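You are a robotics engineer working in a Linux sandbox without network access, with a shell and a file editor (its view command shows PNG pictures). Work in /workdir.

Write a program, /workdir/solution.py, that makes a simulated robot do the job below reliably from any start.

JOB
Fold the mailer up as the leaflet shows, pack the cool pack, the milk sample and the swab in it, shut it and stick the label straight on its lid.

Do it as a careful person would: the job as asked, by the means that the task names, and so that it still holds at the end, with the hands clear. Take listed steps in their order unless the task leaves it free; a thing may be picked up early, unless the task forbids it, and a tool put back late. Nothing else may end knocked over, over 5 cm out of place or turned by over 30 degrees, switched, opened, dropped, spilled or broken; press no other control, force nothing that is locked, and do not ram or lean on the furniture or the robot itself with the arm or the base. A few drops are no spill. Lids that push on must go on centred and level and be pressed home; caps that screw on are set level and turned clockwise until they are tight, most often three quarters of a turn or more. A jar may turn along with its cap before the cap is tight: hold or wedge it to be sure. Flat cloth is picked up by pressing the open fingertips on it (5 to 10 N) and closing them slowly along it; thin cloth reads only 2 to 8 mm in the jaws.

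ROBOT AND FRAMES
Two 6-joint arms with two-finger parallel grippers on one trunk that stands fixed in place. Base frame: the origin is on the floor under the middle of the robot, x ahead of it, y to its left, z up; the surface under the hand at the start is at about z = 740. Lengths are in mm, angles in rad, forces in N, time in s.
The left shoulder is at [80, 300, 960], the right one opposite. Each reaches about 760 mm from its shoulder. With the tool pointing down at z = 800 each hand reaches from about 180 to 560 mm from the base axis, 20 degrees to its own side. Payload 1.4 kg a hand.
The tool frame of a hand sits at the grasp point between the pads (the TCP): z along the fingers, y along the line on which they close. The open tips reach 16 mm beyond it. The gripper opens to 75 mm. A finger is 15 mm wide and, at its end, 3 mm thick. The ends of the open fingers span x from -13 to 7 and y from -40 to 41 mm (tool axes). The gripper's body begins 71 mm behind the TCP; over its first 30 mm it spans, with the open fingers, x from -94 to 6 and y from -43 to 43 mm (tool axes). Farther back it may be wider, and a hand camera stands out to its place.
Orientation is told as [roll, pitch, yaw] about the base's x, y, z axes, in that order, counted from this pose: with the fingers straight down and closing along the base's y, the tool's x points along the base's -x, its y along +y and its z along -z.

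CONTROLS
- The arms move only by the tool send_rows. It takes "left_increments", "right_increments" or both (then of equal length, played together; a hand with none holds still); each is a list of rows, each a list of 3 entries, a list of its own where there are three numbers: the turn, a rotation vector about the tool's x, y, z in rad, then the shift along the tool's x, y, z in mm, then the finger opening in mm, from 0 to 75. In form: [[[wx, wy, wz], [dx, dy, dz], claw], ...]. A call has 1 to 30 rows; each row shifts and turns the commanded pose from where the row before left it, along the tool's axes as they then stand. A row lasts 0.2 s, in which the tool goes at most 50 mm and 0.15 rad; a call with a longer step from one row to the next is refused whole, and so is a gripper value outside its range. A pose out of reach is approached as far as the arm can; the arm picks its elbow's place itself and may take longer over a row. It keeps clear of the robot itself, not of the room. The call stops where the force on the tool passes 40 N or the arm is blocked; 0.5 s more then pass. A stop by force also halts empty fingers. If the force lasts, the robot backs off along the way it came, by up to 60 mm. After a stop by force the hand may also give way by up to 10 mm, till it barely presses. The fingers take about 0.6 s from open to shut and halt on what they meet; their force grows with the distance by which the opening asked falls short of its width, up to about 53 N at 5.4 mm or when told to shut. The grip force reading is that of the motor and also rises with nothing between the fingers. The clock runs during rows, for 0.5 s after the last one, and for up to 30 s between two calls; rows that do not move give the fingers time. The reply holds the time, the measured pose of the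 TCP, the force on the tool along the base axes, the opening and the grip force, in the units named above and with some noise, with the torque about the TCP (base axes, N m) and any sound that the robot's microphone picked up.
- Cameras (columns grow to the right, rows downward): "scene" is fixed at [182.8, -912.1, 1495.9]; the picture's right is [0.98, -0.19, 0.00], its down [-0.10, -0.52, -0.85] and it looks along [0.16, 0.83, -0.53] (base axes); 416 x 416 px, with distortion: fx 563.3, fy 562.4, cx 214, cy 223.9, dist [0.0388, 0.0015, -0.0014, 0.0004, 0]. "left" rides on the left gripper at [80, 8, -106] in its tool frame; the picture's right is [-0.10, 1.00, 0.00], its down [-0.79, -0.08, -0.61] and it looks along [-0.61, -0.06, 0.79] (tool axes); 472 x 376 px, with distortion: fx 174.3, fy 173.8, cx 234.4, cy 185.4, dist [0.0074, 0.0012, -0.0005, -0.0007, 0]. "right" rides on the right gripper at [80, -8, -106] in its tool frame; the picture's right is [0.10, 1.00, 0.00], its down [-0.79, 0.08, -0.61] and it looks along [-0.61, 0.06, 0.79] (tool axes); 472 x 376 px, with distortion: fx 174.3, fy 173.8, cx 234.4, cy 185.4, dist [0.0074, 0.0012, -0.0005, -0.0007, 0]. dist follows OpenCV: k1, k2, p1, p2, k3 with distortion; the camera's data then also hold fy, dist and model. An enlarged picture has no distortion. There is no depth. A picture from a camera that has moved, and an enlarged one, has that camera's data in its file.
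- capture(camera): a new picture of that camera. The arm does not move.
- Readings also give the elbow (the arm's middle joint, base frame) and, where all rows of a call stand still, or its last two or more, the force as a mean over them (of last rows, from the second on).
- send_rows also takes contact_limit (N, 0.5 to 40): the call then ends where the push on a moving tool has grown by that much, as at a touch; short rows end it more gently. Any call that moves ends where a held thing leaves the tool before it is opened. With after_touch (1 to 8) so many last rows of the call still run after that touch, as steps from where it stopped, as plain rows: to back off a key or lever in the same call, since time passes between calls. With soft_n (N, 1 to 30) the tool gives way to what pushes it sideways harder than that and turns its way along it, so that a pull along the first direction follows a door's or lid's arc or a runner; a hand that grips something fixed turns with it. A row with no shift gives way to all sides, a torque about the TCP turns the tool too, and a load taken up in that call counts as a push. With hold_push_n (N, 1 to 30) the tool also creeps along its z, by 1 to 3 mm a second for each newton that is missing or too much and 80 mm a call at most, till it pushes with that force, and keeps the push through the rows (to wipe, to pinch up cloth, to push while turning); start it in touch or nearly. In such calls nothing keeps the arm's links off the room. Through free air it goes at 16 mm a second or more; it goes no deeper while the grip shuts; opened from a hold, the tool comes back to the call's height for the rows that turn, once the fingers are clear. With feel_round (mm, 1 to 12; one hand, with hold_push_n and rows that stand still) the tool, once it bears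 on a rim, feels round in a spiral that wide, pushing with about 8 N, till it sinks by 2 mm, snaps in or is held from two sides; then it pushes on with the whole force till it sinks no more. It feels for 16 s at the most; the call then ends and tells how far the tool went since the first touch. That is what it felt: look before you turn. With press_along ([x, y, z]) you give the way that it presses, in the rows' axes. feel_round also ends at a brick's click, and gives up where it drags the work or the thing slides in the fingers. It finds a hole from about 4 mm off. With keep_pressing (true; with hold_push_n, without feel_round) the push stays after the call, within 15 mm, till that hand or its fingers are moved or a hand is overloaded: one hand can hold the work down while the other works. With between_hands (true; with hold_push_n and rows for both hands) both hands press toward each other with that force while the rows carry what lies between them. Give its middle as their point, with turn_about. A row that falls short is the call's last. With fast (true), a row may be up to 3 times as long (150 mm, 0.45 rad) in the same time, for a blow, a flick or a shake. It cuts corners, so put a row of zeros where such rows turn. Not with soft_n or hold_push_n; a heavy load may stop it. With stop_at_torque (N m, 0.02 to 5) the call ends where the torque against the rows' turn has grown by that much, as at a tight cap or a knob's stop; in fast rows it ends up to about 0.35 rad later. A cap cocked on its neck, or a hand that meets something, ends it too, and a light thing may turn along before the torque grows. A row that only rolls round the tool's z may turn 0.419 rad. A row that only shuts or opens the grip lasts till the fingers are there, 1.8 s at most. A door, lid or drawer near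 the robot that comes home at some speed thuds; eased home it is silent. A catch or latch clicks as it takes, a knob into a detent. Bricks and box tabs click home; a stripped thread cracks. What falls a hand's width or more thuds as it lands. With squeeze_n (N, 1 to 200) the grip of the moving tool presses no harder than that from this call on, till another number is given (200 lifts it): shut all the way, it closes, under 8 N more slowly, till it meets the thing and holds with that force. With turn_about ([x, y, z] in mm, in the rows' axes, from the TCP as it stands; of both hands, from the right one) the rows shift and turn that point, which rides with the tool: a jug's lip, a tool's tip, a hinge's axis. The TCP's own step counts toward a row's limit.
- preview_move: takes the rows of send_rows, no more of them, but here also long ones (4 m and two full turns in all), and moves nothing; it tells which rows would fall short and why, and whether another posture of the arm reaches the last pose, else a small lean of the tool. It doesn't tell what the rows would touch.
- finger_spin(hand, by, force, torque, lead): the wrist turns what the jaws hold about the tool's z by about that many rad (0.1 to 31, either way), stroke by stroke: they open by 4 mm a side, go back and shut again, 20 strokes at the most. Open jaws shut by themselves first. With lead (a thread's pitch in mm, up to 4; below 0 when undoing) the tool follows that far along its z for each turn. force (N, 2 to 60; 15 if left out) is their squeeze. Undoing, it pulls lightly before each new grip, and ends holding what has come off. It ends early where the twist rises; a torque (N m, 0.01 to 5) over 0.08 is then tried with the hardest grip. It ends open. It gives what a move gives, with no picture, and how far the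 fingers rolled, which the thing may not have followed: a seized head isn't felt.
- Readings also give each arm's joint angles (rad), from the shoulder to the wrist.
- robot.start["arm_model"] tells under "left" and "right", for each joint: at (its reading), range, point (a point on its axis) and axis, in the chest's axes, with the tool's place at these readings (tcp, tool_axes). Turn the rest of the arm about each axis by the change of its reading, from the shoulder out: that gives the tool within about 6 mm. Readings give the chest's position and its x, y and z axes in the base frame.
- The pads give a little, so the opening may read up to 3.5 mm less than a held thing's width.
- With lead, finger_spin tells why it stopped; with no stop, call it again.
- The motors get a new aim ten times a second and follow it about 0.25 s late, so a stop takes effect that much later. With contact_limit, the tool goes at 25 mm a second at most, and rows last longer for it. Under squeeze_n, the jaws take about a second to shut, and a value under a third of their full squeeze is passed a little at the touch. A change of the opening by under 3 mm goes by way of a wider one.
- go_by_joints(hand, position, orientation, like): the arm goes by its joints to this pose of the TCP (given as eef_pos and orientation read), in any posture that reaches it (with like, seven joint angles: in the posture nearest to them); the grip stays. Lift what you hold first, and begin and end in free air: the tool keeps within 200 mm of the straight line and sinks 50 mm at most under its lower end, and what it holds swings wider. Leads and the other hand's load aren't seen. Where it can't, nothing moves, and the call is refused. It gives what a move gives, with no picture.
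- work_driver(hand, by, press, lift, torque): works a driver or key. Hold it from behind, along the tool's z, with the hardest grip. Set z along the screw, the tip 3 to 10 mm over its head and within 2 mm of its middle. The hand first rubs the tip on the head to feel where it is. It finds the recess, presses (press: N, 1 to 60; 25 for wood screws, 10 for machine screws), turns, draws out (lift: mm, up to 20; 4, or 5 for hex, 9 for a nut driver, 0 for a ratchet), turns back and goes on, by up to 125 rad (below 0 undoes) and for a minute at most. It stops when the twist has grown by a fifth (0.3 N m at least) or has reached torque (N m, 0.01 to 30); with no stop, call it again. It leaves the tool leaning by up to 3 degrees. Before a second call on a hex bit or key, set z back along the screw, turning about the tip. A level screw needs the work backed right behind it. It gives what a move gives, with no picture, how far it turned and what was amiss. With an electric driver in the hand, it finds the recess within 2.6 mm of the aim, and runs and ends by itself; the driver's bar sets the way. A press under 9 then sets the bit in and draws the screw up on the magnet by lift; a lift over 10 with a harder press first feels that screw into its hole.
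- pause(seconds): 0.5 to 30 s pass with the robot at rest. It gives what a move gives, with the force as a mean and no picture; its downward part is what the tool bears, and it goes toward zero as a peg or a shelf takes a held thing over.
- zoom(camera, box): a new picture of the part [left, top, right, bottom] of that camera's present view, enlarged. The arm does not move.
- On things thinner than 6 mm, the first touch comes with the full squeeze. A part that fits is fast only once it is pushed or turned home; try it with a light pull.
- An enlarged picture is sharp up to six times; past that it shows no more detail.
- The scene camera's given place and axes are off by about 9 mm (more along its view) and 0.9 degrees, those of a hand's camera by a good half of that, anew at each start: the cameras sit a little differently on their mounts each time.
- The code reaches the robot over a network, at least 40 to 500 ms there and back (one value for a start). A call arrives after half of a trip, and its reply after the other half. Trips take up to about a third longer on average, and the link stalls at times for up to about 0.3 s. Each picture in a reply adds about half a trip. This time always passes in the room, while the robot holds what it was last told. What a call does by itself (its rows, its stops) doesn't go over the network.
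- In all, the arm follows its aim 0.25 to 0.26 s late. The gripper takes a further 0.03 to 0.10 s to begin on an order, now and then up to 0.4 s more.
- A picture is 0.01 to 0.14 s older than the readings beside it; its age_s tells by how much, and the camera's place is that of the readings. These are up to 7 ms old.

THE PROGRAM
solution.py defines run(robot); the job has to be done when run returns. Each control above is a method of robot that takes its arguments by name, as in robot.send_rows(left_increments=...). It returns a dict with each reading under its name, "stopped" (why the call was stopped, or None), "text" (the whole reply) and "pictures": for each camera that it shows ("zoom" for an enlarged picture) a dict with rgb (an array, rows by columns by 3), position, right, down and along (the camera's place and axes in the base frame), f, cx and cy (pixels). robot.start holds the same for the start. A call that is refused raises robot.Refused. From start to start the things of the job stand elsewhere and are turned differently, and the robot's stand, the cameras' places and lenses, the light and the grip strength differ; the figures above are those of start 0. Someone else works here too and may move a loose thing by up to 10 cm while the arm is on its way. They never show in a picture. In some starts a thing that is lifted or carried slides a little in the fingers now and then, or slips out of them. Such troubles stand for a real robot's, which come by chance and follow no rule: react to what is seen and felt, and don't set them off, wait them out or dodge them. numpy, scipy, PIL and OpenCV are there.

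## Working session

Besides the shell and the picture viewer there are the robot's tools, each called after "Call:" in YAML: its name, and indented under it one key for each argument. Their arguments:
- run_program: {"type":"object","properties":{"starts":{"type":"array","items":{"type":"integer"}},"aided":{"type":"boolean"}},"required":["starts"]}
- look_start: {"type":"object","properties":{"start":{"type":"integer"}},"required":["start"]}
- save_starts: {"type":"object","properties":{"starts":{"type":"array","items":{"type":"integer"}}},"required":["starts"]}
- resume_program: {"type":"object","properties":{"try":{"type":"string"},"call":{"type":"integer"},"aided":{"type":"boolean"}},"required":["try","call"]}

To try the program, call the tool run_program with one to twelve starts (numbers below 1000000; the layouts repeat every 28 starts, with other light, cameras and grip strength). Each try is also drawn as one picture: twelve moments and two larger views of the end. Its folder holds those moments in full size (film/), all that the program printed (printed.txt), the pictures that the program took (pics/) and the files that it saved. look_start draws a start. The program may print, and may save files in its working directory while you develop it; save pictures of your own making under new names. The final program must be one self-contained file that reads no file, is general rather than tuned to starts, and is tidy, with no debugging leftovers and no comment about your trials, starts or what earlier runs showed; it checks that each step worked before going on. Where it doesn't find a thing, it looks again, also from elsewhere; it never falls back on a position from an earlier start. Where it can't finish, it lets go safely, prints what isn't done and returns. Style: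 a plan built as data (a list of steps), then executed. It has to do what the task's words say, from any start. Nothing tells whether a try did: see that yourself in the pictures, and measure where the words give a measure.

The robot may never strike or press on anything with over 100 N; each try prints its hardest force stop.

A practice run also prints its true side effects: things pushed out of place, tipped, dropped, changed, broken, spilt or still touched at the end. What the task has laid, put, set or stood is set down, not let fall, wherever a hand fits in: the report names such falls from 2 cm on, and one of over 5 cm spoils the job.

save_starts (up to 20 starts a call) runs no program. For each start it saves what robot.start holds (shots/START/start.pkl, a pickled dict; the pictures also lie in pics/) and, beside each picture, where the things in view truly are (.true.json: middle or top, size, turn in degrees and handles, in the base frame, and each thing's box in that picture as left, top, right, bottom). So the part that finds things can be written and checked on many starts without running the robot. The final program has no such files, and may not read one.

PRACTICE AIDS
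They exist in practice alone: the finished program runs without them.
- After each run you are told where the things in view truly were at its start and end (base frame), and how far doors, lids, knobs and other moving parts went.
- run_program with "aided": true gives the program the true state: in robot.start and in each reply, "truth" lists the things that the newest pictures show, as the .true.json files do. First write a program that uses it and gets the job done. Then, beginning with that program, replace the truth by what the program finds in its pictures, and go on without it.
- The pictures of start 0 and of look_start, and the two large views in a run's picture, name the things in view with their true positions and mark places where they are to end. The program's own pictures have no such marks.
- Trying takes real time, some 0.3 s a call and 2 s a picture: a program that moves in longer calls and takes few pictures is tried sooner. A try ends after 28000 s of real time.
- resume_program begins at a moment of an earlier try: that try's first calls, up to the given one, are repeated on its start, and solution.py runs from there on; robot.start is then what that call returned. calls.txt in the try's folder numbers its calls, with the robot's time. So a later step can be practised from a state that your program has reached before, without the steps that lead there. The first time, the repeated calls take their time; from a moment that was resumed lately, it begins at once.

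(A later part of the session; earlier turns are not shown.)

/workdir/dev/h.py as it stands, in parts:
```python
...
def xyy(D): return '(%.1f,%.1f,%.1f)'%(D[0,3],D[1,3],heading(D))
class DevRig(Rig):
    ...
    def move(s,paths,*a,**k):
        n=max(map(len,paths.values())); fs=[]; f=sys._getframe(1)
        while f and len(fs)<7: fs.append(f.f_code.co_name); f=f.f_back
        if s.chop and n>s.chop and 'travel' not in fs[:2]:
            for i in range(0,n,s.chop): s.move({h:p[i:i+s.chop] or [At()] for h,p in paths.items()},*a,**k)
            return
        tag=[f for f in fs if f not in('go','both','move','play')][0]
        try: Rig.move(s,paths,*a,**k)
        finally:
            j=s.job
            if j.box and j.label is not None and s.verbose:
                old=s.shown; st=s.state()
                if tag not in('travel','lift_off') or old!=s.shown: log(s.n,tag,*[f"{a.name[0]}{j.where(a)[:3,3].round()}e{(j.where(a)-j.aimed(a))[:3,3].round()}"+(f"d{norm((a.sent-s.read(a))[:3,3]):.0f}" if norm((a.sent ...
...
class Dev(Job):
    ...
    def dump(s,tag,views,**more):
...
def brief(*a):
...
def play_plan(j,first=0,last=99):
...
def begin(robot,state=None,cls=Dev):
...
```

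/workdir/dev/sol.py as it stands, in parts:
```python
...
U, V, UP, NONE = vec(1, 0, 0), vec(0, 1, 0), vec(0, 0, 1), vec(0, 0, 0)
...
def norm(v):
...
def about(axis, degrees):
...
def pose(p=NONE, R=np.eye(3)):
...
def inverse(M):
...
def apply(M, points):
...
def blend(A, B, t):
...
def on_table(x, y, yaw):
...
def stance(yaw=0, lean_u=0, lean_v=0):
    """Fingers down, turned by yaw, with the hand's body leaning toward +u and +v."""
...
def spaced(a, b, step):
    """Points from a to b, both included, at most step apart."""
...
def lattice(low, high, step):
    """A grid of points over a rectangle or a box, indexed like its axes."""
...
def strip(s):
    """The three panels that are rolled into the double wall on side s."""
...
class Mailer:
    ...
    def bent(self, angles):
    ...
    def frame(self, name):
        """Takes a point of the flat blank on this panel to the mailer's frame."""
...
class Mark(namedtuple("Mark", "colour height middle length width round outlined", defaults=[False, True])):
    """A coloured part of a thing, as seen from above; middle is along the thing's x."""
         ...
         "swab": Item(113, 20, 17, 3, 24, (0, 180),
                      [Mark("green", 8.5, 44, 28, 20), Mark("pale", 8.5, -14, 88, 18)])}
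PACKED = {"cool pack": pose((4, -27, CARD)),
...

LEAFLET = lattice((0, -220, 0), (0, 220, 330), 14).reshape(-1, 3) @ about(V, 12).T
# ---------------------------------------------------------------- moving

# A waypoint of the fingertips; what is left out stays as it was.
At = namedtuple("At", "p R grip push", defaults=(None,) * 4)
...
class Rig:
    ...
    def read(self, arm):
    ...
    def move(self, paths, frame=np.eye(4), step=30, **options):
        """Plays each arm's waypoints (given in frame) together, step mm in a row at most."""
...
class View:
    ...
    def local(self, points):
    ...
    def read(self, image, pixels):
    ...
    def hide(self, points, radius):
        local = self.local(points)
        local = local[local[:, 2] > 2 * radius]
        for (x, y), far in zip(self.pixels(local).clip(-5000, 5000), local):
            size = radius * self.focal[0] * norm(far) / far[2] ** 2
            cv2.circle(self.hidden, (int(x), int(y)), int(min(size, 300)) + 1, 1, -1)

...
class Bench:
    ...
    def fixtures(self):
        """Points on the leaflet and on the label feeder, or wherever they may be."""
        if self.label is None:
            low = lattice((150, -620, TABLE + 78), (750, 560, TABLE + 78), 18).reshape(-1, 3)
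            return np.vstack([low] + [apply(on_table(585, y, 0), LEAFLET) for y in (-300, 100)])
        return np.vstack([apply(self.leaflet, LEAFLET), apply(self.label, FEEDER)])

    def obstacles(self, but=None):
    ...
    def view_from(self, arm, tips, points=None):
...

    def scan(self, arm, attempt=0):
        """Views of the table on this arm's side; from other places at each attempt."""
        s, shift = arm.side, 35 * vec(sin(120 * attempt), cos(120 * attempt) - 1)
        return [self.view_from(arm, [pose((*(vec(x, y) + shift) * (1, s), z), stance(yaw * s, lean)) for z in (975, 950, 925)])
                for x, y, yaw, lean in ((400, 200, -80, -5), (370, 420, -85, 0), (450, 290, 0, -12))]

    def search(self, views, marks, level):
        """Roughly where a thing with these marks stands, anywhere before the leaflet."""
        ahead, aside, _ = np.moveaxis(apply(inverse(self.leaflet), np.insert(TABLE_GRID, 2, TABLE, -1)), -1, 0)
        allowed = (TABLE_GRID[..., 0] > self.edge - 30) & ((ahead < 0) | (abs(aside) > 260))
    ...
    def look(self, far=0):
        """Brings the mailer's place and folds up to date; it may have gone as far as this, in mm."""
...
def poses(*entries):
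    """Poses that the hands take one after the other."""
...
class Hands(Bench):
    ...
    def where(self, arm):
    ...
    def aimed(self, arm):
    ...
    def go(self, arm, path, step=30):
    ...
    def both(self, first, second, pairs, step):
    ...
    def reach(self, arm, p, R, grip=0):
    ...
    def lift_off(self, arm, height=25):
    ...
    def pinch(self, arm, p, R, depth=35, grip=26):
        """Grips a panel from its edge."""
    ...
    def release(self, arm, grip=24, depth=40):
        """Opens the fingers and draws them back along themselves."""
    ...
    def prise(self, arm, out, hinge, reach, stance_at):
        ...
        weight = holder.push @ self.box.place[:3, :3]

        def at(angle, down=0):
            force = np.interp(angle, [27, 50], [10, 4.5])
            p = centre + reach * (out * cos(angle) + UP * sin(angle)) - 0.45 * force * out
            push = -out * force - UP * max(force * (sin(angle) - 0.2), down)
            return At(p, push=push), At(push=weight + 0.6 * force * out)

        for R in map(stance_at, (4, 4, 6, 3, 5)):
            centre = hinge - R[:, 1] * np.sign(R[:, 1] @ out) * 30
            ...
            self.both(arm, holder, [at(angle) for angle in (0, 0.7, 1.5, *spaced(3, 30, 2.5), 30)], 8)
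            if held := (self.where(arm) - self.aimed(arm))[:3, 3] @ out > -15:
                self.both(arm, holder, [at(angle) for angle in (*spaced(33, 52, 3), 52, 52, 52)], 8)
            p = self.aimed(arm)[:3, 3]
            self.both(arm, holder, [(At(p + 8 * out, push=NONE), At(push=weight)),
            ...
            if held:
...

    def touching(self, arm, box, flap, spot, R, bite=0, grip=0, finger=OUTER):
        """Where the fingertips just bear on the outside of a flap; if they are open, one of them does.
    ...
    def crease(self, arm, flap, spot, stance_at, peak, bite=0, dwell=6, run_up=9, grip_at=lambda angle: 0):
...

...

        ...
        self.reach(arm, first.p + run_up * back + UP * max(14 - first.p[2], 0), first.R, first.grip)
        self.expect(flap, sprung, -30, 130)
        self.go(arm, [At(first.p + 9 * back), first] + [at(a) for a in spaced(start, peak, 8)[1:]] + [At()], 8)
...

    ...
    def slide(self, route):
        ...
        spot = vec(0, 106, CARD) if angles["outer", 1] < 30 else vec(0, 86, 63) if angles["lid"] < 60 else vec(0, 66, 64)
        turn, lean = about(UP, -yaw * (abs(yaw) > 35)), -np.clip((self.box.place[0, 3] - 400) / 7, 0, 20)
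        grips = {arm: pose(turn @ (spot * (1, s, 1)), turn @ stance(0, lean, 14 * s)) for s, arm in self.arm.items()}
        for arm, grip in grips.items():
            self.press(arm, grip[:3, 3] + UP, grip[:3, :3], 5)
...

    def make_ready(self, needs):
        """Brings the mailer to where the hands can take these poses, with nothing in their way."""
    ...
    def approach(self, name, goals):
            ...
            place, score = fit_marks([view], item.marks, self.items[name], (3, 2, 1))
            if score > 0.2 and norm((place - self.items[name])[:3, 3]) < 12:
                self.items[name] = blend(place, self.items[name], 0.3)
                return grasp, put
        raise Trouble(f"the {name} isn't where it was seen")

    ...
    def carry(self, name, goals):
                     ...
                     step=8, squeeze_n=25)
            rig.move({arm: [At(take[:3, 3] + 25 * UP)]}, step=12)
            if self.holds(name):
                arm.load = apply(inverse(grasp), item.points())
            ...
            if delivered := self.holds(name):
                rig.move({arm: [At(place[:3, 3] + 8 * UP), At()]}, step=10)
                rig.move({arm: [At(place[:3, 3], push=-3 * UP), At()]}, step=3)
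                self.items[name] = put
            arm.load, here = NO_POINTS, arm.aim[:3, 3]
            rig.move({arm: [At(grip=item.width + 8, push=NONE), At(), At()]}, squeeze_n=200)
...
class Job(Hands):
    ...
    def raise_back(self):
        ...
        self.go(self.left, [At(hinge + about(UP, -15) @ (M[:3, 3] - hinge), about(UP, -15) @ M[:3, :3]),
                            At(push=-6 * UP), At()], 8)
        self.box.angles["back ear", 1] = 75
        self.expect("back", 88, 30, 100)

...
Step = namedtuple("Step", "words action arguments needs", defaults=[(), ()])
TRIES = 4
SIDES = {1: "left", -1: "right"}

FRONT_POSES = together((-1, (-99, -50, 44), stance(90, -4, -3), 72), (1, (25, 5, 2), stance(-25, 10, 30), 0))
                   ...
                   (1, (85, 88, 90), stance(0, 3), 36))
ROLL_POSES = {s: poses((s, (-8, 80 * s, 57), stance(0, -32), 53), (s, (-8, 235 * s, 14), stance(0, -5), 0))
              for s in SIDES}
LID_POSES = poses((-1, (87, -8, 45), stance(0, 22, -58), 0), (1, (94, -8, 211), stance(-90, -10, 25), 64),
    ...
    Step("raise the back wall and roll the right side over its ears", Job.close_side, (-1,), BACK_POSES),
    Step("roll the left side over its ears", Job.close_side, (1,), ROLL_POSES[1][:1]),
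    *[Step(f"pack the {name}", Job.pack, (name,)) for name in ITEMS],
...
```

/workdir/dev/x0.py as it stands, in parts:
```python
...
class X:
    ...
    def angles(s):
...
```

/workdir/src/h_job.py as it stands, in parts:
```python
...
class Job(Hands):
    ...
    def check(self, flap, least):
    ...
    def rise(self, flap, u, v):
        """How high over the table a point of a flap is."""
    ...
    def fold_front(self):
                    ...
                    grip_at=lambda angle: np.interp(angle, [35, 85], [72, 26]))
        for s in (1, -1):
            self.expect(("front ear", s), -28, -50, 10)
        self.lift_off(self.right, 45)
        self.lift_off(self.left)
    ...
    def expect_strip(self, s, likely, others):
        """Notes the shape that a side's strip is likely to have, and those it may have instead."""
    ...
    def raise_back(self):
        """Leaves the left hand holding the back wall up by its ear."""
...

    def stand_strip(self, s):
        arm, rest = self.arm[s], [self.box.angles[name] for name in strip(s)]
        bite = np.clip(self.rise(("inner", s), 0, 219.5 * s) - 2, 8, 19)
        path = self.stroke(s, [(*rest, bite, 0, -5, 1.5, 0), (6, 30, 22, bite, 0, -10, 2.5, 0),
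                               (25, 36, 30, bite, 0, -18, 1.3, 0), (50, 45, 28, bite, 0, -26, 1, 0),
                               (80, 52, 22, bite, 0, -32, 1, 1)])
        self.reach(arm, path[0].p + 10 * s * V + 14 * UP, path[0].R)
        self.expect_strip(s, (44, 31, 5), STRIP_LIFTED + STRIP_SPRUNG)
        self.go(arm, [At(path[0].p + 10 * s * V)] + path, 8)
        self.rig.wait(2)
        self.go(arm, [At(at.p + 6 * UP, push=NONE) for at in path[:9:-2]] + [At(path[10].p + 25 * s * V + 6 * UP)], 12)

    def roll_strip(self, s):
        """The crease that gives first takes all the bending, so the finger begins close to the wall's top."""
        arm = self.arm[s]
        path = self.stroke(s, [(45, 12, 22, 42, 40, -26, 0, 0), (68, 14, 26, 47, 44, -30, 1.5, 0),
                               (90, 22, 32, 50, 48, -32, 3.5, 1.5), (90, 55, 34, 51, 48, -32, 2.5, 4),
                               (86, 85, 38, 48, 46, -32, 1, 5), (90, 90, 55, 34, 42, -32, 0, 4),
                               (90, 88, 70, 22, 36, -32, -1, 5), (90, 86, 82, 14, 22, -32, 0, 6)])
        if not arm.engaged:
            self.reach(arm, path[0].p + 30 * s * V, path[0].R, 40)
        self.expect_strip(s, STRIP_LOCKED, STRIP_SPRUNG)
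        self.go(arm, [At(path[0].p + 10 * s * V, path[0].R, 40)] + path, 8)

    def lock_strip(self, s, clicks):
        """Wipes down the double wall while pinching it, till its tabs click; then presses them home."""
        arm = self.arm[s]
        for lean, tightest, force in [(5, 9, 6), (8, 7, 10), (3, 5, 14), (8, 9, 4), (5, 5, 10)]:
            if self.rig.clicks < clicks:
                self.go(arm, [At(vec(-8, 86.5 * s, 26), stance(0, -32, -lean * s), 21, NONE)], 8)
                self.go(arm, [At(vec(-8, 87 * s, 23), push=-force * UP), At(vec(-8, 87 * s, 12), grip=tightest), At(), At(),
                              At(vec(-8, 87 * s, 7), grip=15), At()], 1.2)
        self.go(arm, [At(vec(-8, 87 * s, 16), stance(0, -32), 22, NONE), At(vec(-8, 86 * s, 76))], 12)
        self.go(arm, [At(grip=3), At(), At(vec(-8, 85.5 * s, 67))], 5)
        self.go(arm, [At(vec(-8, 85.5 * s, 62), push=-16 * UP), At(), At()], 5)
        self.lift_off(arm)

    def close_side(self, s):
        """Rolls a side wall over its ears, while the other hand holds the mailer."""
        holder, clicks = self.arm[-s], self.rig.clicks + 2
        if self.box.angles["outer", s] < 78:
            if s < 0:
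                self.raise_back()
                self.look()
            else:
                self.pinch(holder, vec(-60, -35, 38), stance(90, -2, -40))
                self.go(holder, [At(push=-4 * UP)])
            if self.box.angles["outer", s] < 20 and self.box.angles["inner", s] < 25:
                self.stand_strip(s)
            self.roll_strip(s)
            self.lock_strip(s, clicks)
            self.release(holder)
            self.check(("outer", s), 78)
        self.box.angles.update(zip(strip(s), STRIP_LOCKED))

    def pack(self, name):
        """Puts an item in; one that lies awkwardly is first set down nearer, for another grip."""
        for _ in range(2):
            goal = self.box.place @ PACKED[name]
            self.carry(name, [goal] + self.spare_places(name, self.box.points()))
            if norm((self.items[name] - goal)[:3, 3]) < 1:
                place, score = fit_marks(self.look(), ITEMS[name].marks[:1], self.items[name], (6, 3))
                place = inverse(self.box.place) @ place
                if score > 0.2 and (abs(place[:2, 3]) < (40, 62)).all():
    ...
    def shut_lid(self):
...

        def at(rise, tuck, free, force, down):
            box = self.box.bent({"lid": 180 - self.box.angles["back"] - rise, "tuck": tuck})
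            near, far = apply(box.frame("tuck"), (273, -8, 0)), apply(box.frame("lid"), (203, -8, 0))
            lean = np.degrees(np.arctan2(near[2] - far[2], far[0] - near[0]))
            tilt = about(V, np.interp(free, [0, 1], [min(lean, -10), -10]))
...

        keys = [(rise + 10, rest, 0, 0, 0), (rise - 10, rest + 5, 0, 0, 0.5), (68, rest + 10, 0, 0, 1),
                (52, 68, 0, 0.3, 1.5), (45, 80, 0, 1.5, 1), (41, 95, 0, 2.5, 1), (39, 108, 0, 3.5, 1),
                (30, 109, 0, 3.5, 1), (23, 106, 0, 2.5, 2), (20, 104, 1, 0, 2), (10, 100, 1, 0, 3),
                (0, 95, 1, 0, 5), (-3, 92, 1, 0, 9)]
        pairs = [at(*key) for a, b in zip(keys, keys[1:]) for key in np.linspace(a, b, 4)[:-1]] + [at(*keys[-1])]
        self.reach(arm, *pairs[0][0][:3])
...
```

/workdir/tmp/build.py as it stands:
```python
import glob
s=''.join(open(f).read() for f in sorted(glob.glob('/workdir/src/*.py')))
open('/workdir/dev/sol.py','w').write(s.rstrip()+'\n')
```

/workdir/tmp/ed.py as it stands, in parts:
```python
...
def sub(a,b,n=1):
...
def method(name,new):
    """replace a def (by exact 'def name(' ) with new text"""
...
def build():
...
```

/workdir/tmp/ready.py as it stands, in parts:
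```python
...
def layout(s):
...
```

```bash
cd /workdir/tmp && cat > e.py <<'EOF'
from ed import *
# ---- roll
method('stroke','''
    def stand_strip(self, s):
        """Raises a strip on the slope of the fingers, following its edge so as not to curl it."""
        arm, (_, top, inner) = self.arm[s], (self.box.angles[name] for name in strip(s))
        bite = np.clip(self.rise(("inner", s), 0, 219.5 * s) - 4, 6, 14)

        def at(outer):
            give = np.interp(outer, [0, 8], [0, 7])
            box = self.box.bent(dict(zip(strip(s), (outer, top + give, inner + give))))
            R = about(U, -s * np.interp(outer, [0, 50], [35, 45])) @ stance(0, np.interp(outer, [0, 50], [-5, -32]))
            p = self.touching(arm, box, ("inner", s), (-8, (219.5 - bite) * s), R, bite)
            return At(p, R, 0, -0.7 * s * V * (outer > 0))

        self.reach(arm, at(0).p + 14 * s * V + 14 * UP, at(0).R)
        self.go(arm, [At(at(0).p + 14 * s * V)] + [at(outer) for outer in spaced(0, 48, 4)], 8)
''')
s=open('/workdir/src/h_job.py').read()
i=s.index('    def stand_strip(self, s):\n        arm, rest'); j=s.index('    def roll_strip')
open('/workdir/src/h_job.py','w').write(s[:i]+s[j:])
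method('roll_strip','''
    def roll_strip(self, s):
        """Stands the wall up and bends the strip over it.

        The crease that gives first takes all the bending, so the inner finger presses
        right beside the wall's top, while the outer one keeps the wall upright.
        """
        def at(out, z, tilt, grip, across, down):
            R, push = about(U, -s * tilt) @ stance(0, -32), -s * V * across - UP * down
            corner = R @ (6, -s * grip / 2, 0) * (0, 1, 1)
            return At(vec(-8, out * s, z) - corner + push * (0.4, 0.4, 0.1), R, grip, push)

        arm = self.arm[s]
        if not arm.engaged:
            self.reach(arm, *at(190, 36, 45, 0, 0, 0)[:2])
        self.expect_strip(s, STRIP_LOCKED, STRIP_SPRUNG)
        self.go(arm, [at(124, 50, 45, 0, 0.7, 0), at(106, 52, 45, 12, 1.2, 0), at(94, 54, 45, 18, 2, 0),
                      at(93, 66, 45, 18, 1.5, 0), at(90, 74, 45, 18, 2, 0)], 8)
        self.go(arm, [at(84, 74, 45, 18, 3, 0.5), at(80.5, 70, 45, 18, 2.5, 3), at(81, 62, 45, 15, 1.5, 9), At()], 3)
        self.go(arm, [at(72, 57, 30, 25, 1, 4), at(65, 44, 12, 36, 0, 4), at(68, 26, 0, 34, -1, 5),
                      at(73, 15, 0, 22, 0, 6)], 8)
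''')
method('lock_strip','''
    def lock_strip(self, s, clicks):
        """Wipes down the double wall while pinching it, till its tabs click; then presses them home."""
        arm = self.arm[s]
        for lean, tightest, force in [(5, 9, 6), (8, 7, 10), (3, 5, 14)]:
            if self.rig.clicks < clicks:
                self.go(arm, [At(vec(-8, 86.5 * s, 26), stance(0, -32, -lean * s), 21, NONE)], 8)
                self.go(arm, [At(vec(-8, 87 * s, 23), push=-force * UP), At(vec(-8, 87 * s, 12), grip=tightest), At(), At(),
                              At(vec(-8, 87 * s, 7), grip=15), At()], 1.2)
        self.go(arm, [At(vec(-8, 87 * s, 16), stance(0, -32), 22, NONE), At(vec(-8, 86 * s, 76))], 12)
        if self.rig.clicks >= clicks - 1:
            self.go(arm, [At(grip=3), At(), At(vec(-8, 85.5 * s, 67))], 5)
            self.go(arm, [At(vec(-8, 85.5 * s, 62), push=-16 * UP), At(), At()], 5)
        self.lift_off(arm, 35)
''')
method('close_side','''
    def close_side(self, s):
        """Rolls a side wall over its ears, while the other hand holds the mailer."""
        holder, clicks = self.arm[-s], self.rig.clicks + 2
        if self.box.angles["outer", s] < 78:
            if s < 0:
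                self.raise_back()
                self.look()
            else:
                self.pinch(holder, vec(-60, -35, 38), stance(90, -2, -40))
                self.go(holder, [At(push=-4 * UP)])
            for _ in range(3):
                if self.box.angles["outer", s] < 20:
                    self.stand_strip(s)
                self.roll_strip(s)
                self.lock_strip(s, clicks)
                if self.rig.clicks < clicks:
                    self.look()
                if self.box.angles["outer", s] > 78:
                    break
            self.release(holder)
            self.expect("back", 88, 30, 100)
            self.expect_strip(s, STRIP_LOCKED, STRIP_SPRUNG)
            self.check(("outer", s), 78)
        self.box.angles.update(zip(strip(s), STRIP_LOCKED))
''')
sub('''ROLL_POSES = {s: poses((s, (-8, 80 * s, 57), stance(0, -32), 53), (s, (-8, 235 * s, 14), stance(0, -5), 0))
              for s in SIDES}''','''ROLL_POSES = {s: poses((s, (-8, 85 * s, 20), stance(0, -32), 34),
                       (s, (-8, 87 * s, 60), about(U, -45 * s) @ stance(0, -32), 18),
                       (s, (-8, 230 * s, 10), about(U, -35 * s) @ stance(0, -5), 0)) for s in SIDES}''')
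sub("ROLL_POSES[1][:1]","ROLL_POSES[1][:2]")
# ---- prise
sub('''            if held := (self.where(arm) - self.aimed(arm))[:3, 3] @ out > -15:
                self.both(arm, holder, [at(angle) for angle in (*spaced(33, 52, 3), 52, 52, 52)], 8)
''','''            if held := overshoot() < 15:
                self.both(arm, holder, [at(angle) for angle in (*spaced(33, 52, 3), 52, 52, 52)], 8)
                held = overshoot() < 8
''')
sub('''        for R in map(stance_at, (4, 4, 6, 3, 5)):''','''        def overshoot():
            return (self.aimed(arm) - self.where(arm))[:3, 3] @ out

        for R in map(stance_at, (4, 4, 6, 3, 5)):''')
# ---- wall
sub('''        """Points on the leaflet and on the label feeder, or wherever they may be."""
        if self.label is None:
            low = lattice((150, -620, TABLE + 78), (750, 560, TABLE + 78), 18).reshape(-1, 3)
            return np.vstack([low] + [apply(on_table(585, y, 0), LEAFLET) for y in (-300, 100)])
        return np.vstack([apply(self.leaflet, LEAFLET), apply(self.label, FEEDER)])
''','''        """Points on the wall, the leaflet and the label feeder, or wherever they may be."""
        wall = WALL + self.wall() * V
        if self.label is None:
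            low = lattice((150, -620, TABLE + 78), (750, 460, TABLE + 78), 18).reshape(-1, 3)
            return np.vstack([wall, low] + [apply(on_table(585, y, 0), LEAFLET) for y in (-300, 100)])
        return np.vstack([wall, apply(self.leaflet, LEAFLET), apply(self.label, FEEDER)])

    def wall(self):
        """How near a wall may be on the left; the leaflet stands in the middle of the table."""
        return 465 if self.leaflet is None else self.leaflet[1, 3] + 625
''')
sub('''.reshape(-1, 3) @ about(V, 12).T
''','''.reshape(-1, 3) @ about(V, 12).T
WALL = lattice((100, 0, TABLE), (760, 0, 1300), 20).reshape(-1, 3)
''')
method('scan','''
    def scan(self, arm, attempt=0):
        """Views of the table on this arm's side; from other places at each attempt."""
        s, shift = arm.side, 35 * vec(sin(120 * attempt), cos(120 * attempt) - 1)
        outermost = min(420, self.wall() - 140) if s > 0 else 420
        return [self.view_from(arm, [pose((*(vec(x, y) + shift) * (1, s), z), stance(yaw * s, lean))
                                     for z in (975, 950, 925)])
                for x, y, yaw, lean in ((400, 200, -80, -5), (370, outermost, -85, 0), (450, 290, 0, -12))]
''')
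sub("local = local[local[:, 2] > 2 * radius]","local = local[local[:, 2] > 25 + 2 * radius]")
# ---- carrying
sub('[Mark("green", 8.5, 44, 28, 20), Mark("pale", 8.5, -14, 88, 18)]','[Mark("green", 12, 44, 28, 20), Mark("pale", 11, -14, 88, 18)]')
sub('''            if score > 0.2 and norm((place - self.items[name])[:3, 3]) < 12:
                self.items[name] = blend(place, self.items[name], 0.3)
''','''            if score > 0.2 and norm((place - self.items[name])[:3, 3]) < 17:
''')
sub('''            rig.move({arm: [At(take[:3, 3] + 25 * UP)]}, step=12)
''','''            place = place @ pose(U * (inverse(take) @ rig.tip(arm))[0, 3])
            rig.move({arm: [At(take[:3, 3] + 25 * UP)]}, step=12)
''')
sub('''                rig.move({arm: [At(place[:3, 3] + 8 * UP), At()]}, step=10)
                rig.move({arm: [At(place[:3, 3], push=-3 * UP), At()]}, step=3)
''','''                rig.move({arm: [At(place[:3, 3] + 8 * UP), At()]}, step=10)
                short = (place - rig.tip(arm))[:3, 3] * (0.7, 0.7, 0)
                rig.move({arm: [At(place[:3, 3] + short, push=-3 * UP), At()]}, step=3)
''')
# ---- expectations
method('expect','''
    def expect(self, flap, angle, least, most, along_with=({},)):
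        """Notes where a flap is likely to be, and between which angles the next look has to seek it."""
        self.box.angles[flap] = angle
        self.unsure[flap] = [{flap: other} | shape for other in np.arange(least, most + 1, 5) for shape in along_with]
''')
sub("self.expect(flap, sprung, -30, 130)","self.expect(flap, sprung, -30, sprung + 22)")
sub('''        for s in (1, -1):
            self.expect(("front ear", s), -28, -50, 10)
''','''        for s in SIDES:
            self.expect(("front ear", s), -20, -50, 10)
        self.expect("front", 90, 10, 110, [{("front ear", s): ears for s in SIDES} for ears in (-28, -14, 0)])
''')
# ---- slide
sub('''        turn, lean = about(UP, -yaw * (abs(yaw) > 35)), -np.clip((self.box.place[0, 3] - 400) / 7, 0, 20)
        grips = {arm: pose(turn @ (spot * (1, s, 1)), turn @ stance(0, lean, 14 * s)) for s, arm in self.arm.items()}
''','''        turn, outward = about(UP, -yaw * (abs(yaw) > 35)), 32 if angles["wing", 1] > 20 and angles["lid"] < 60 else 14
        lean = np.interp(self.box.place[0, 3], [240, 320, 400, 540], [20, 0, 0, -20])
        grips = {arm: pose(turn @ (spot * (1, s, 1)), turn @ stance(0, lean, outward * s)) for s, arm in self.arm.items()}
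''')
# ---- lid
sub('''        def at(rise, tuck, free, force, down):
            box = self.box.bent({"lid": 180 - self.box.angles["back"] - rise, "tuck": tuck})
            near, far = apply(box.frame("tuck"), (273, -8, 0)), apply(box.frame("lid"), (203, -8, 0))
''','''        def at(rise, tuck, spot, free, force, down):
            box = self.box.bent({"lid": 180 - self.box.angles["back"] - rise, "tuck": max(tuck, rest)})
            near = apply(box.frame("tuck" if spot > 235 else "lid"), (spot, -8, 0))
            far = apply(box.frame("lid"), (203, -8, 0))
''')
sub('''        keys = [(rise + 10, rest, 0, 0, 0), (rise - 10, rest + 5, 0, 0, 0.5), (68, rest + 10, 0, 0, 1),
                (52, 68, 0, 0.3, 1.5), (45, 80, 0, 1.5, 1), (41, 95, 0, 2.5, 1), (39, 108, 0, 3.5, 1),
                (30, 109, 0, 3.5, 1), (23, 106, 0, 2.5, 2), (20, 104, 1, 0, 2), (10, 100, 1, 0, 3),
                (0, 95, 1, 0, 5), (-3, 92, 1, 0, 9)]
''','''        keys = [(max(rise, 50) + 14, 0, 220, 0, 0, 0), (np.clip(rise, 50, 62), rest, 220, 0, 0, 0.7),
                (np.clip(rise, 50, 56), rest + 5, 250, 0, 0, 1), (50, max(70, rest + 10), 273, 0, 0.3, 1.5),
                (45, max(80, rest + 15), 273, 0, 1.5, 1), (41, 95, 273, 0, 2.5, 1), (39, 108, 273, 0, 3.5, 1),
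                (30, 109, 273, 0, 3.5, 1), (23, 106, 273, 0, 2.5, 2), (20, 104, 273, 1, 0, 2),
                (10, 100, 273, 1, 0, 3), (0, 95, 273, 1, 0, 5), (-3, 92, 273, 1, 0, 9)]
''')
build()
EOF
python e.py; cat ready.py; cat tr.py
```

```text
import sys; sys.path.insert(0,'/workdir/dev')
from dry import *
L=pickle.load(open('/workdir/tmp/layouts.pkl','rb'))
EDGE={k:e for e,ks in {100:[2],150:[1,4,5,13,24,26,27],200:[0,7,10,11,12,17,18,19,20,21],250:[3,6,8,14,15,22,23,25],300:[9,16]}.items() for k in ks}
LY={18:15,2:-164,20:-171,22:-50,25:-9,9:-65}
def layout(s):
    j=make('055_start22'); r=j.rig; r.gauge=np.eye(4); r.things={}; r.absorb({'truth':list(L[s].values())}); j.box=Mailer(r.P)
    for a in j.arm.values(): a.faults=FAULTS_USUAL.copy(); a.aim=pose((330,300*a.side,950),stance())
    r.reading=r.robot.rd()
    for a in j.arm.values(): r.take_stock(a)
    j.items={n:r.true_thing(n) for n in ITEMS}; j.label=r.true_thing('label'); j.edge=EDGE[s]; j.leaflet=on_table(j.edge+485,LY.get(s,-80),0); return j
if __name__=='__main__':
  for s in map(int,sys.argv[1:]):
    try: j=layout(s)
    except KeyError as e: print('==',s,'missing',e); continue
    s0=Job.slide; c0=Job.carry; cur=[0]
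    def slide(j,route): s0(j,route); print(f' #{cur[0]}S'+re.sub(r'\.\d','',xyy(route[-1])),end='')
    def carry(j,n,g):
        c0(j,n,g)
        if j.items[n][2,3]<741: print(f' #{cur[0]}C',n[:4],end='')
    Dry.slide=slide; Dry.carry=carry; t=time.process_time(); print('==',s,'e',j.edge,re.sub(r'\.\d','',xyy(j.box.place)),end='')
    for cur[0],st in list(enumerate(PLAN))[2:int(os.environ.get('N',99))]:
        try:
            if st.needs: j.make_ready(st.needs)
            P=j.box.place; st.action(j,*st.arguments)
            if P is not j.box.place: print(f' #{cur[0]}M'+re.sub(r'\.\d','',xyy(j.box.place)),end='')
        except Trouble: print(f'\n    FAIL #{cur[0]}',re.sub(r':\d+','',blame())[4:150],end=''); break
    print(' cpu',round(time.process_time()-t),flush=True)
"""only what went wrong"""
import sys,glob,re,os,time
for d in sys.argv[1:]:
  for f in sorted(glob.glob(f'/workdir/runs/{d}*/brief.txt'),key=lambda f:int(f.split('start')[-1].split('/')[0])):
    out=[]; step=''; slides=0; n=0
    for l in open(f):
        l=re.sub(r'\.0\b','',l.strip()); m=re.match(r'(\d+) [a-z].* @ (\d+)$',l)
        if m and not l.startswith('TROUBLE'): step=m[1]; n=m[2]; continue
        if 'slide to' in l: slides+=1
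        if l.startswith('TROUBLE'):
            l=re.sub(r'sol\.\w+: |the |:\d+| < (move|go|both|play|perform|check\w*|travel)(?=:)|; the commanded.*one\)|a move ended early ','',l[8:]); l=l.replace('@ play','@').replace(' < ','<'); out.append(f'#{step} {l[:110]}')
        elif 'FIX' in l or 'UNSURE' in l or l.startswith('CRASH'): out.append(f'#{step} '+re.sub(' +',' ',l)[:200 if 'CRASH' in l else 90])
        elif l.startswith('END'): out.append(l if 'GAVE' not in ''.join(out) else l[:10])
        elif l.startswith('GAVE'): out.append('GAVE UP')
    o2=[]
    for o in out:
        if not o2 or re.sub(r'\d+','',o)!=re.sub(r'\d+','',o2[-1].rstrip('+')): o2.append(o)
        else: o2[-1]+='+'
    print('==',f.split('/')[-2],time.strftime('%H:%M',time.gmtime(os.path.getmtime(f))),f'last#{step}@{n} slides{slides}:',' ; '.join(o2))
```

```bash
cd /workdir && cat >> dev/h.py <<'EOF'
def resume(robot,cands,cls=None):
    """picks among (run, call) the one whose time is that of robot.start"""
    def t(c): return float([l for l in open(f'/workdir/runs/{c[0]}/calls.txt') if l.startswith(f'{c[1]} ')][0].split()[1])
    c=min(cands,key=lambda c:abs(t(c)-robot.start['time'])); brief('from',c); return begin(robot,c,cls or Watch)
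EOF
cat > solution.py <<'EOF'
import sys; sys.path.insert(0,'/workdir/dev')
from h import *
@guarded
def run(robot):
    j=resume(robot,[('072_start1',512),('072_start10',476),('072_start22',428),('068_start7',372)]); j.rig.chop=2
    play_plan(j,13,15)
EOF
cd tmp; timeout 500 python ready.py 1 4 22 7 2>&1 | tail
```

```text
== 1 e 150 (327,-89,-4) #2C cool #2C milk #2C swab #2S(370,135,20) #7S(320,15,0) #13M(370,30,0) #17C swab cpu 58
== 4 e 150 (254,9,8) #2C cool #2C milk #2C swab #2S(370,135,20) #7S(320,15,0) #13M(370,105,0) #15C cool #15C cool
    FAIL #15 Trouble: the cool pack isn't in the box @ pack < <module> cpu 30
== 22 e 250 (349,-42,3) #2C cool #2C swab #2S(390,15,0) cpu 38
== 7 e 200 (391,-42,7) #2S(370,15,0) #13M(370,30,0) #15C cool #22S(380,0,20) #22M(380,0,20) cpu 41
```

```bash
cd /workdir/tmp; cat > d4.py <<'EOF'
from ready import *
s=int(sys.argv[1]); N=int(sys.argv[2])
j=layout(s)
for i,st in list(enumerate(PLAN))[2:N]:
    if st.needs: j.make_ready(st.needs)
    st.action(j,*st.arguments)
print(xyy(j.box.place),xyy(j.label),xyy(j.leaflet),{n:xyy(p) for n,p in j.items.items()})
j.rig.robot2=None
pickle.dump(j,open(f'/tmp/dry{s}_{N}.pkl','wb'))
EOF
python d4.py 4 15; cat ../dev/dry.py
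```

```text
(370.0,105.0,0.0) (485.0,-282.0,-40.0) (635.0,-80.0,0.0) {'cool pack': '(260.0,400.0,180.0)', 'milk sample': '(560.0,400.0,90.0)', 'swab': '(440.0,380.0,180.0)'}
"""dry run on an ideal robot: records the poses that each step takes"""
import sys,os; sys.path.insert(0,'/workdir/dev'); os.chdir('/workdir/tmp')
from h import *
class Fake:
    class Refused(Exception): pass
    def rd(s):
        r={'time':0,'stopped':None,'text':'','pictures':{}}
        for a in s.j.arm.values():
            M=a.command(a.aim,a.grip,NONE); r[a.name+'_eef_pos']=M[:3,3]; r[a.name+'_orientation']=Rotation.from_matrix(M[:3,:3]@FINGERS_DOWN).as_euler('xyz'); r[a.name+'_gripper_width']=max(a.grip,2)
        return r
    def __getattr__(s,n): return lambda **k:s.rd()
class Dry(Dev):
    def look(s,far=0):
        for k in s.unsure:
            if abs(s.box.angles[k]-15)<1: s.box.angles[k]=19
        s.box_views(); s.unsure={}
    def view(s,*a,**k): return None
    def inspect(s,arm,name,place): return place
    def holds(s,n): return True
    def check(s,f,l): s.look()
sol.fit_marks=lambda v,m,p,*a:(p,1)
def make(run,rec=None):
    j=pickle.load(open(glob.glob(f'/workdir/runs/{run}/state*')[0],'rb')); j.__class__=Dry; F=Fake(); F.j=j; j.rig.robot=F; j.rig.verbose=0; j.rig.reading=F.rd()
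    j.left.astray=j.right.astray=False; j.packed={}; j.unsure={}; return j
```

Call:
resume_program:
  try: "072_start1"
  call: 512
  aided: true

```text
start 1: the program ran to its end; ended at 1094 s after 198 calls; force stops 3, the hardest at 52 N; side effects: none; picture: runs/073_start1/film.png
truly, at the start (base frame, mm): mailer middle [327.0, -90.0, 741.0], turned -94.0 degrees; cool pack middle [417.0, 232.0, 750.0], turned -113.0 degrees; mailer inside top [331.0, -90.0, 743.0], turned -94.0 degrees; milk sample middle [509.0, 301.0, 757.0], turned -104.0 degrees; swab middle [538.0, 145.0, 748.0], turned 26.0 degrees; label middle [498.0, -356.0, 815.0], turned -96.0 degrees; mailer front wall middle [238.0, -83.0, 741.0], turned to 0.0 degrees (shut 90.0, open 0.0); mailer right front ear middle [230.0, -196.0, 741.0], turned to -0.0 degrees (shut 90.0, open 0.0); mailer left front ear middle [248.0, 30.0, 741.0], turned to -0.0 degrees (shut 90.0, open 0.0); mailer right outer wall middle [318.0, -211.0, 741.0], turned to -0.0 degrees (shut 90.0, open 0.0); mailer left outer wall middle [336.0, 31.0, 741.0], turned to -0.0 degrees (shut 90.0, open 0.0); mailer back wall middle [416.0, -97.0, 741.0], turned to -0.0 degrees (shut 90.0, open 0.0); mailer right wall top middle [315.0, -245.0, 741.0], turned to 0.0 degrees (shut 90.0, open 0.0); mailer left wall top middle [339.0, 65.0, 741.0], turned to 0.0 degrees (shut 90.0, open 0.0); mailer right back ear middle [406.0, -210.0, 741.0], turned to 0.0 degrees (shut 90.0, open 0.0); mailer left back ear middle [423.0, 17.0, 741.0], turned to 0.0 degrees (shut 90.0, open 0.0)
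truly, at the end (base frame, mm): mailer middle [415.0, 21.0, 742.0], turned -86.0 degrees; cool pack middle [403.0, 402.0, 750.0], turned -180.0 degrees; mailer inside top [419.0, 21.0, 743.0], turned -86.0 degrees; milk sample middle [568.0, 397.0, 757.0], turned 16.0 degrees; swab middle [407.0, 321.0, 748.0], turned 0.0 degrees; label middle [498.0, -356.0, 815.0], turned -96.0 degrees; mailer left inner wall middle [403.0, 208.0, 750.0], turned to 13.2 degrees (shut 90.0, open 0.0); mailer left wall top middle [405.0, 176.0, 742.0], turned to 3.3 degrees (shut 90.0, open 0.0); mailer right inner wall middle [423.0, -102.0, 798.0], turned to 72.0 degrees (shut 90.0, open 0.0); mailer right wall top middle [425.0, -124.0, 775.0], turned to 36.5 degrees (shut 90.0, open 0.0); mailer left front ear middle [372.0, 107.0, 774.0], turned to 88.0 degrees (shut 90.0, open 0.0); label feeder middle [536.0, -359.0, 777.0], turned -96.0 degrees; mailer left outer wall middle [407.0, 142.0, 741.0], turned to -0.0 degrees (shut 90.0, open 0.0); mailer left back ear middle [469.0, 116.0, 781.0], turned to 81.4 degrees (shut 90.0, open 0.0); mailer right front ear middle [384.0, -69.0, 774.0], turned to 88.5 degrees (shut 90.0, open 0.0); mailer right outer wall middle [423.0, -96.0, 757.0], turned to 30.0 degrees (shut 90.0, open 0.0)
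truly, parts that move: mailer front wall turns from 90 (shut) to 0 (open) degrees: 0 at the start, 0 to 152.1 on the way, 81.7 at the end; mailer right front ear turns from 90 (shut) to 0 (open) degrees: -0 at the start, -48.5 to 150.8 on the way, 88.5 at the end; mailer left front ear turns from 90 (shut) to 0 (open) degrees: -0 at the start, -48.5 to 149.4 on the way, 88 at the end; mailer right outer wall turns from 90 (shut) to 0 (open) degrees: -0 at the start, -0 to 94.1 on the way, 30 at the end; mailer left outer wall turns from 90 (shut) to 0 (open) degrees: -0 at the start, -0 to 1.7 on the way, -0 at the end; mailer back wall turns from 90 (shut) to 0 (open) degrees: -0 at the start, -0 to 91.4 on the way, 46.7 at the end; mailer right wall top turns from 90 (shut) to 0 (open) degrees: 0 at the start, -1.6 to 69.2 on the way, 36.5 at the end; mailer left wall top turns from 90 (shut) to 0 (open) degrees: 0 at the start, 0 to 17.6 on the way, 3.3 at the end
```

```bash
cd /workdir; cut -c1-170 runs/073_start1/log.txt | grep -v preview | head -90
```

```text
## from ('072_start1', 512)
===== 512 before 13 t=800 cpu=1
## 13 raise the back wall and roll the right side over its ears @ 512
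515 pinch r[96 -87 38]e[-0 1 1]g2.2 | 
516 pinch r[96 -87 38]e[-0 1 1]g2.2 | 
517 pinch r[96 -87 38]e[-0 1 1]g2.2 | 
518 swing_back r[90 -87 42]e[-1 1 1]g2.2 | M(-3,-1,0) back=7
519 swing_back r[83 -86 46]e[-2 1 1]g2.2 | M(-5,-0,0) back=14
520 swing_back r[76 -87 49]e[-3 1 0]g2.2 | M(-5,-0,0) back=22
521 swing_back r[69 -87 51]e[-3 1 0]g2.2 | M(-6,-0,0) back=30
522 swing_back r[62 -86 52]e[-3 1 0]g2.2 | M(-5,0,0) back=38
523 swing_back r[56 -87 53]e[-3 1 0]g2.2 | M(-5,0,0) back=45
524 swing_back r[56 -88 52]e[-3 -0 -1]g2.2 | M(-5,0,0) 
527 pinch l[54 88 54]e[-4 -0 1]g2.1 | M(-6,-1,1) lbe=90
528 pinch l[54 88 54]e[-4 -0 1]g2.1 | M(-6,-1,1) 
529 pinch l[54 88 54]e[-4 -0 1]g2.1 | M(-6,-1,1) 
530 shift_held l[102 88 54]e[-7 -0 1]g1.8 r[103 -88 52]e[-7 -2 -0]g2.2 | M(39,-0,1) 
531 release r[56 -86 54]e[-3 1 1]g23.9 | M(-11,-1,0) 
532 release r[36 -86 95]e[0 2 -1]g23.9 | M(-11,-1,0) 
533 swing_back l[45 87 54]e[-7 -1 2]g1.8 | M(-11,-2,0) back=52
534 swing_back l[39 87 53]e[-7 -1 2]g1.8 | M(-11,-2,0) back=59
535 swing_back l[32 87 51]e[-7 -0 2]g1.8 | M(-11,-2,0) back=67
536 swing_back l[26 88 48]e[-7 0 2]g2.1 | M(-11,-2,0) back=74
537 swing_back l[24 87 44]e[-3 -1 2]g1.8 | M(-7,-2,-1) back=83
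538 swing_back l[22 86 40]e[-0 -1 3]g1.8 | M(4,-7,4) back=91 lbe=86 lid=-5
539 swing_back l[21 87 39]e[-2 -0 2]g1.8 | M(5,-7,5) 
540 raise_back l[21 97 38]e[-3 0 1]d19g1.8 | M(6,-6,6) lbe=70
541 raise_back l[21 97 38]e[-3 0 1]d20g1.8 | M(6,-7,6) 
543 travel r[0 -184 152]e[0 1 2]g23.9 | M(6,-7,6) lid=-1
## 544 look (0.2,2.9,0.0) drift9 back=91 | err front-11 lbe+5 
547 stand_strip r[-9 -212 3]e[-1 2 -1] | M(-0,-3,0) 
548 stand_strip r[-8 -202 34]e[-0 0 -1] | M(-0,-3,-0) ro=8 rt=4 ri=26
549 stand_strip r[-9 -193 49]e[-1 1 -1] | M(-1,-3,-1) ro=11 rt=7 ri=31
550 stand_strip r[-9 -184 63]e[-1 0 -2] | t1 M(-1,-3,-1) ro=17 ri=33
551 stand_strip r[-9 -171 76]e[-1 0 -1] | t1 M(-1,-2,-1) ro=24 rt=10 ri=36
552 stand_strip r[-10 -158 88]e[-2 1 -1] | t1 M(-1,-2,-1) ro=35
553 stand_strip r[-8 -143 97]e[-0 1 -1] | t1 M(-1,-2,-1) ro=45
554 roll_strip r[-6 -107 55]e[2 5 5]g11.8 | M(-3,0,-3) ro=82 rt=1 lbe=72 ri=19
555 roll_strip r[-13 -100 58]e[-5 1 -4]g18.0 | t1 M(-6,4,-5) ro=86 lbe=75
556 roll_strip r[-10 -96 69]e[-2 2 -1]g18.0 | t1 M(-6,4,-5) ro=90
557 roll_strip r[-12 -87 65]e[-4 1 -0]g18.1 | M(-6,6,-6) rt=15 ri=31 rw=-2
558 roll_strip r[-11 -83 60]e[-3 5 2]d32g16.6 | M(-6,7,-6) rt=41
559 roll_strip r[-7 -74 47]e[1 9 4]d21g35.9 | M(-6,7,-6) rt=69 ri=54
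560 roll_strip r[-14 -81 15]e[-6 3 -2]d13g22.3 | M(-7,7,-6) ri=103
561 lock_strip r[-10 -80 26]e[-2 6 -0]g21.1 | M(-5,5,-5) rt=64
562 lock_strip r[-15 -84 12]e[-7 3 -0]g10.7 | M(-5,5,-5) ri=115
563 lock_strip r[-15 -84 12]e[-7 3 -0]g10.7 | M(-5,5,-5) 
564 lock_strip r[-16 -86 5]e[-8 1 -2]g14.7 | M(-4,4,-4) 
565 lock_strip r[-10 -84 25]e[-2 3 -1]g21.1 | M(-1,2,-2) rt=57 lbe=72 ri=112
566 lock_strip r[-23 -87 8]e[-15 0 -4]g11.1 | M(-1,2,-2) rt=60 ri=120
567 lock_strip r[-23 -86 8]e[-15 1 -4]g11.1 | M(-1,2,-2) 
568 lock_strip r[-23 -88 3]e[-15 -1 -4]g15.1 | M(-1,2,-2) 
569 lock_strip r[-11 -85 24]e[-3 1 -2]g20.5 | M(4,-1,1) rt=54 lbe=69 ri=112
570 lock_strip r[-27 -92 6]e[-19 -5 -6]d16g9.2 | M(3,-1,1) rt=59 ri=120
571 lock_strip r[-27 -92 6]e[-19 -5 -6]d16g9.1 | M(3,-1,1) 
572 lock_strip r[-27 -93 2]e[-19 -6 -5]d17g14.8 | M(2,-2,0) 
573 lock_strip r[-10 -87 75]e[-2 -1 -1]g21.8 | t1 M(4,-3,1) ro=64 rt=37 ri=72
## 577 look (1.0,2.4,0.7) drift4 ro=64 rt=37 ri=72 | err front-10 lid+5 lbe+6 lw+5 ro-12 rt+13 ri-9 FIX
579 travel r[-10 -192 39]e[-2 -0 1] | t1 ro=52
580 roll_strip r[-10 -108 55]e[-2 4 5]g11.5 | ro=82
581 roll_strip r[-9 -100 63]e[-1 1 1]g17.9 | ro=86 rt=35
582 roll_strip r[-11 -96 70]e[-3 2 0]g17.7 | M(-1,2,-1) ro=79
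583 roll_strip r[-12 -84 68]e[-4 4 3]g17.4 | M(-2,2,-1) ro=89 rt=33
584 roll_strip r[-13 -84 64]e[-5 4 6]d33g14.4 | M(-1,3,-1) rfe=92 rt=31 rbe=98
585 roll_strip r[-11 -82 43]e[-3 2 0]g35.4 | M(2,6,-0) rfe=89 ro=87 rt=42 rbe=90 ri=98
586 roll_strip r[-17 -83 13]e[-9 1 -4]g22.3 | M(1,6,-0) ro=90 rt=51 ri=122
587 lock_strip r[-9 -82 27]e[-1 4 1]g20.6 | M(2,4,1) ri=116
588 lock_strip r[-17 -87 10]e[-9 0 -2]g9.8 | M(2,4,0) rt=58 ri=121
589 lock_strip r[-17 -87 10]e[-9 0 -2]g9.8 | M(2,4,0) 
590 lock_strip r[-19 -87 4]e[-11 0 -3]g15.2 | M(2,3,0) ri=118
591 lock_strip r[-11 -86 26]e[-3 1 0]g21.2 | M(4,1,2) rt=54 ri=114
592 lock_strip r[-25 -89 9]e[-17 -2 -3]g12.0 | M(4,1,2) rt=59 ri=120
593 lock_strip r[-25 -89 9]e[-17 -2 -3]g12.0 | M(4,1,2) 
594 lock_strip r[-23 -90 3]e[-15 -3 -4]g16.0 | M(3,1,2) 
595 lock_strip r[-12 -88 25]e[-4 -2 -1]g20.2 | M(8,-2,4) rt=53 lbe=65 ri=113
596 lock_strip r[-25 -92 9]e[-17 -5 -3]d19g9.4 | M(4,-2,3) rt=59 ri=120
597 lock_strip r[-25 -92 9]e[-17 -5 -3]d19g9.4 | M(4,-2,3) 
598 lock_strip r[-24 -91 2]e[-16 -4 -5]d20g15.2 | M(3,-2,2) rt=55
599 lock_strip r[-12 -88 76]e[-4 -2 -0]g21.3 | t1 M(3,-4,2) ro=63 rt=37 ri=73
## 603 look (0.2,5.1,-0.3) drift5 ro=63 rt=37 ri=72 | err ro-15 ri-28 FIX
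605 travel r[-9 -194 39]e[-1 -1 1] | t1 ro=52
606 roll_strip r[-9 -110 55]e[-1 2 5]g11.8 | ro=79
607 roll_strip r[-10 -101 63]e[-2 0 2]g18.2 | ro=86 rt=34
608 roll_strip r[-10 -98 72]e[-2 0 2]g18.2 | ro=78
609 roll_strip r[-12 -87 69]e[-4 1 3]g18.1 | ro=88
 !! ['stopped in row 4 (right hand): the held thing left the tool; the commanded pose is now the measured one']
611 roll_strip r[-14 -88 54]e[-6 -0 -4]d22g16.3 | M(2,3,0) rt=30 ri=106
612 roll_strip r[-14 -85 39]e[-6 -2 -4]g36.0 | M(2,3,-0) rt=48 ri=98
613 roll_strip r[-19 -88 10]e[-11 -4 -8]g21.6 | M(2,3,-0) ro=90 rt=58 ri=117
614 lock_strip r[-9 -87 24]e[-1 -0 -2]g21.0 | M(6,-0,3) rt=54 ri=114
```

```bash
cd /workdir/tmp && cat > e.py <<'EOF'
from ed import *
sub('''        self.go(arm, [at(84, 74, 45, 18, 3, 0.5), at(80.5, 70, 45, 18, 2.5, 3), at(81, 62, 45, 15, 1.5, 9), At()], 3)
        self.go(arm, [at(72, 57, 30, 25, 1, 4), at(65, 44, 12, 36, 0, 4), at(68, 26, 0, 34, -1, 5),
                      at(73, 15, 0, 22, 0, 6)], 8)
''','''        self.go(arm, [at(83, 74, 45, 18, 3.5, 0.5), at(78, 69, 45, 19, 3.5, 3), at(76, 62, 40, 20, 3, 6),
                      at(75, 55, 32, 20, 2.5, 8), at(74, 49, 25, 20, 2, 8)], 3)
        self.go(arm, [at(68, 38, 12, 27, 1, 6), at(70, 24, 0, 25, 0, 6), at(74, 14, 0, 21, 0, 6)], 6)
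''')
sub("At(push=-6 * UP), At()], 8)\n        self.box.angles[\"back ear\", 1]","At(push=-15 * UP), At()], 8)\n        self.box.angles[\"back ear\", 1]")
sub('''            for _ in range(3):
                if self.box.angles["outer", s] < 20:''','''            for _ in range(ROUNDS):
                if self.box.angles["outer", s] < 20:''')
sub("TRIES = 4\n","TRIES = 4\nROUNDS = 3\n")
sub('''        if s.chop and n>s.chop and 'travel' not in fs[:2]:''','''        if s.chop and n>s.chop and 'travel' not in fs[:2] and (not s.only or set(s.only)&set(fs)):''')
sub("chop=0;","chop=0; only=();")
build()
EOF
python e.py; cd ..; cat > solution.py <<'EOF'
import sys; sys.path.insert(0,'/workdir/dev')
from h import *
@guarded
def run(robot):
    j=resume(robot,[('072_start1',512),('072_start10',476),('072_start22',428),('068_start7',372)]); j.rig.chop=1; j.rig.only=['roll_strip']
    sol.TRIES=1; sol.ROUNDS=1
    play_plan(j,13,15)
EOF
```

```text
(no output)
```

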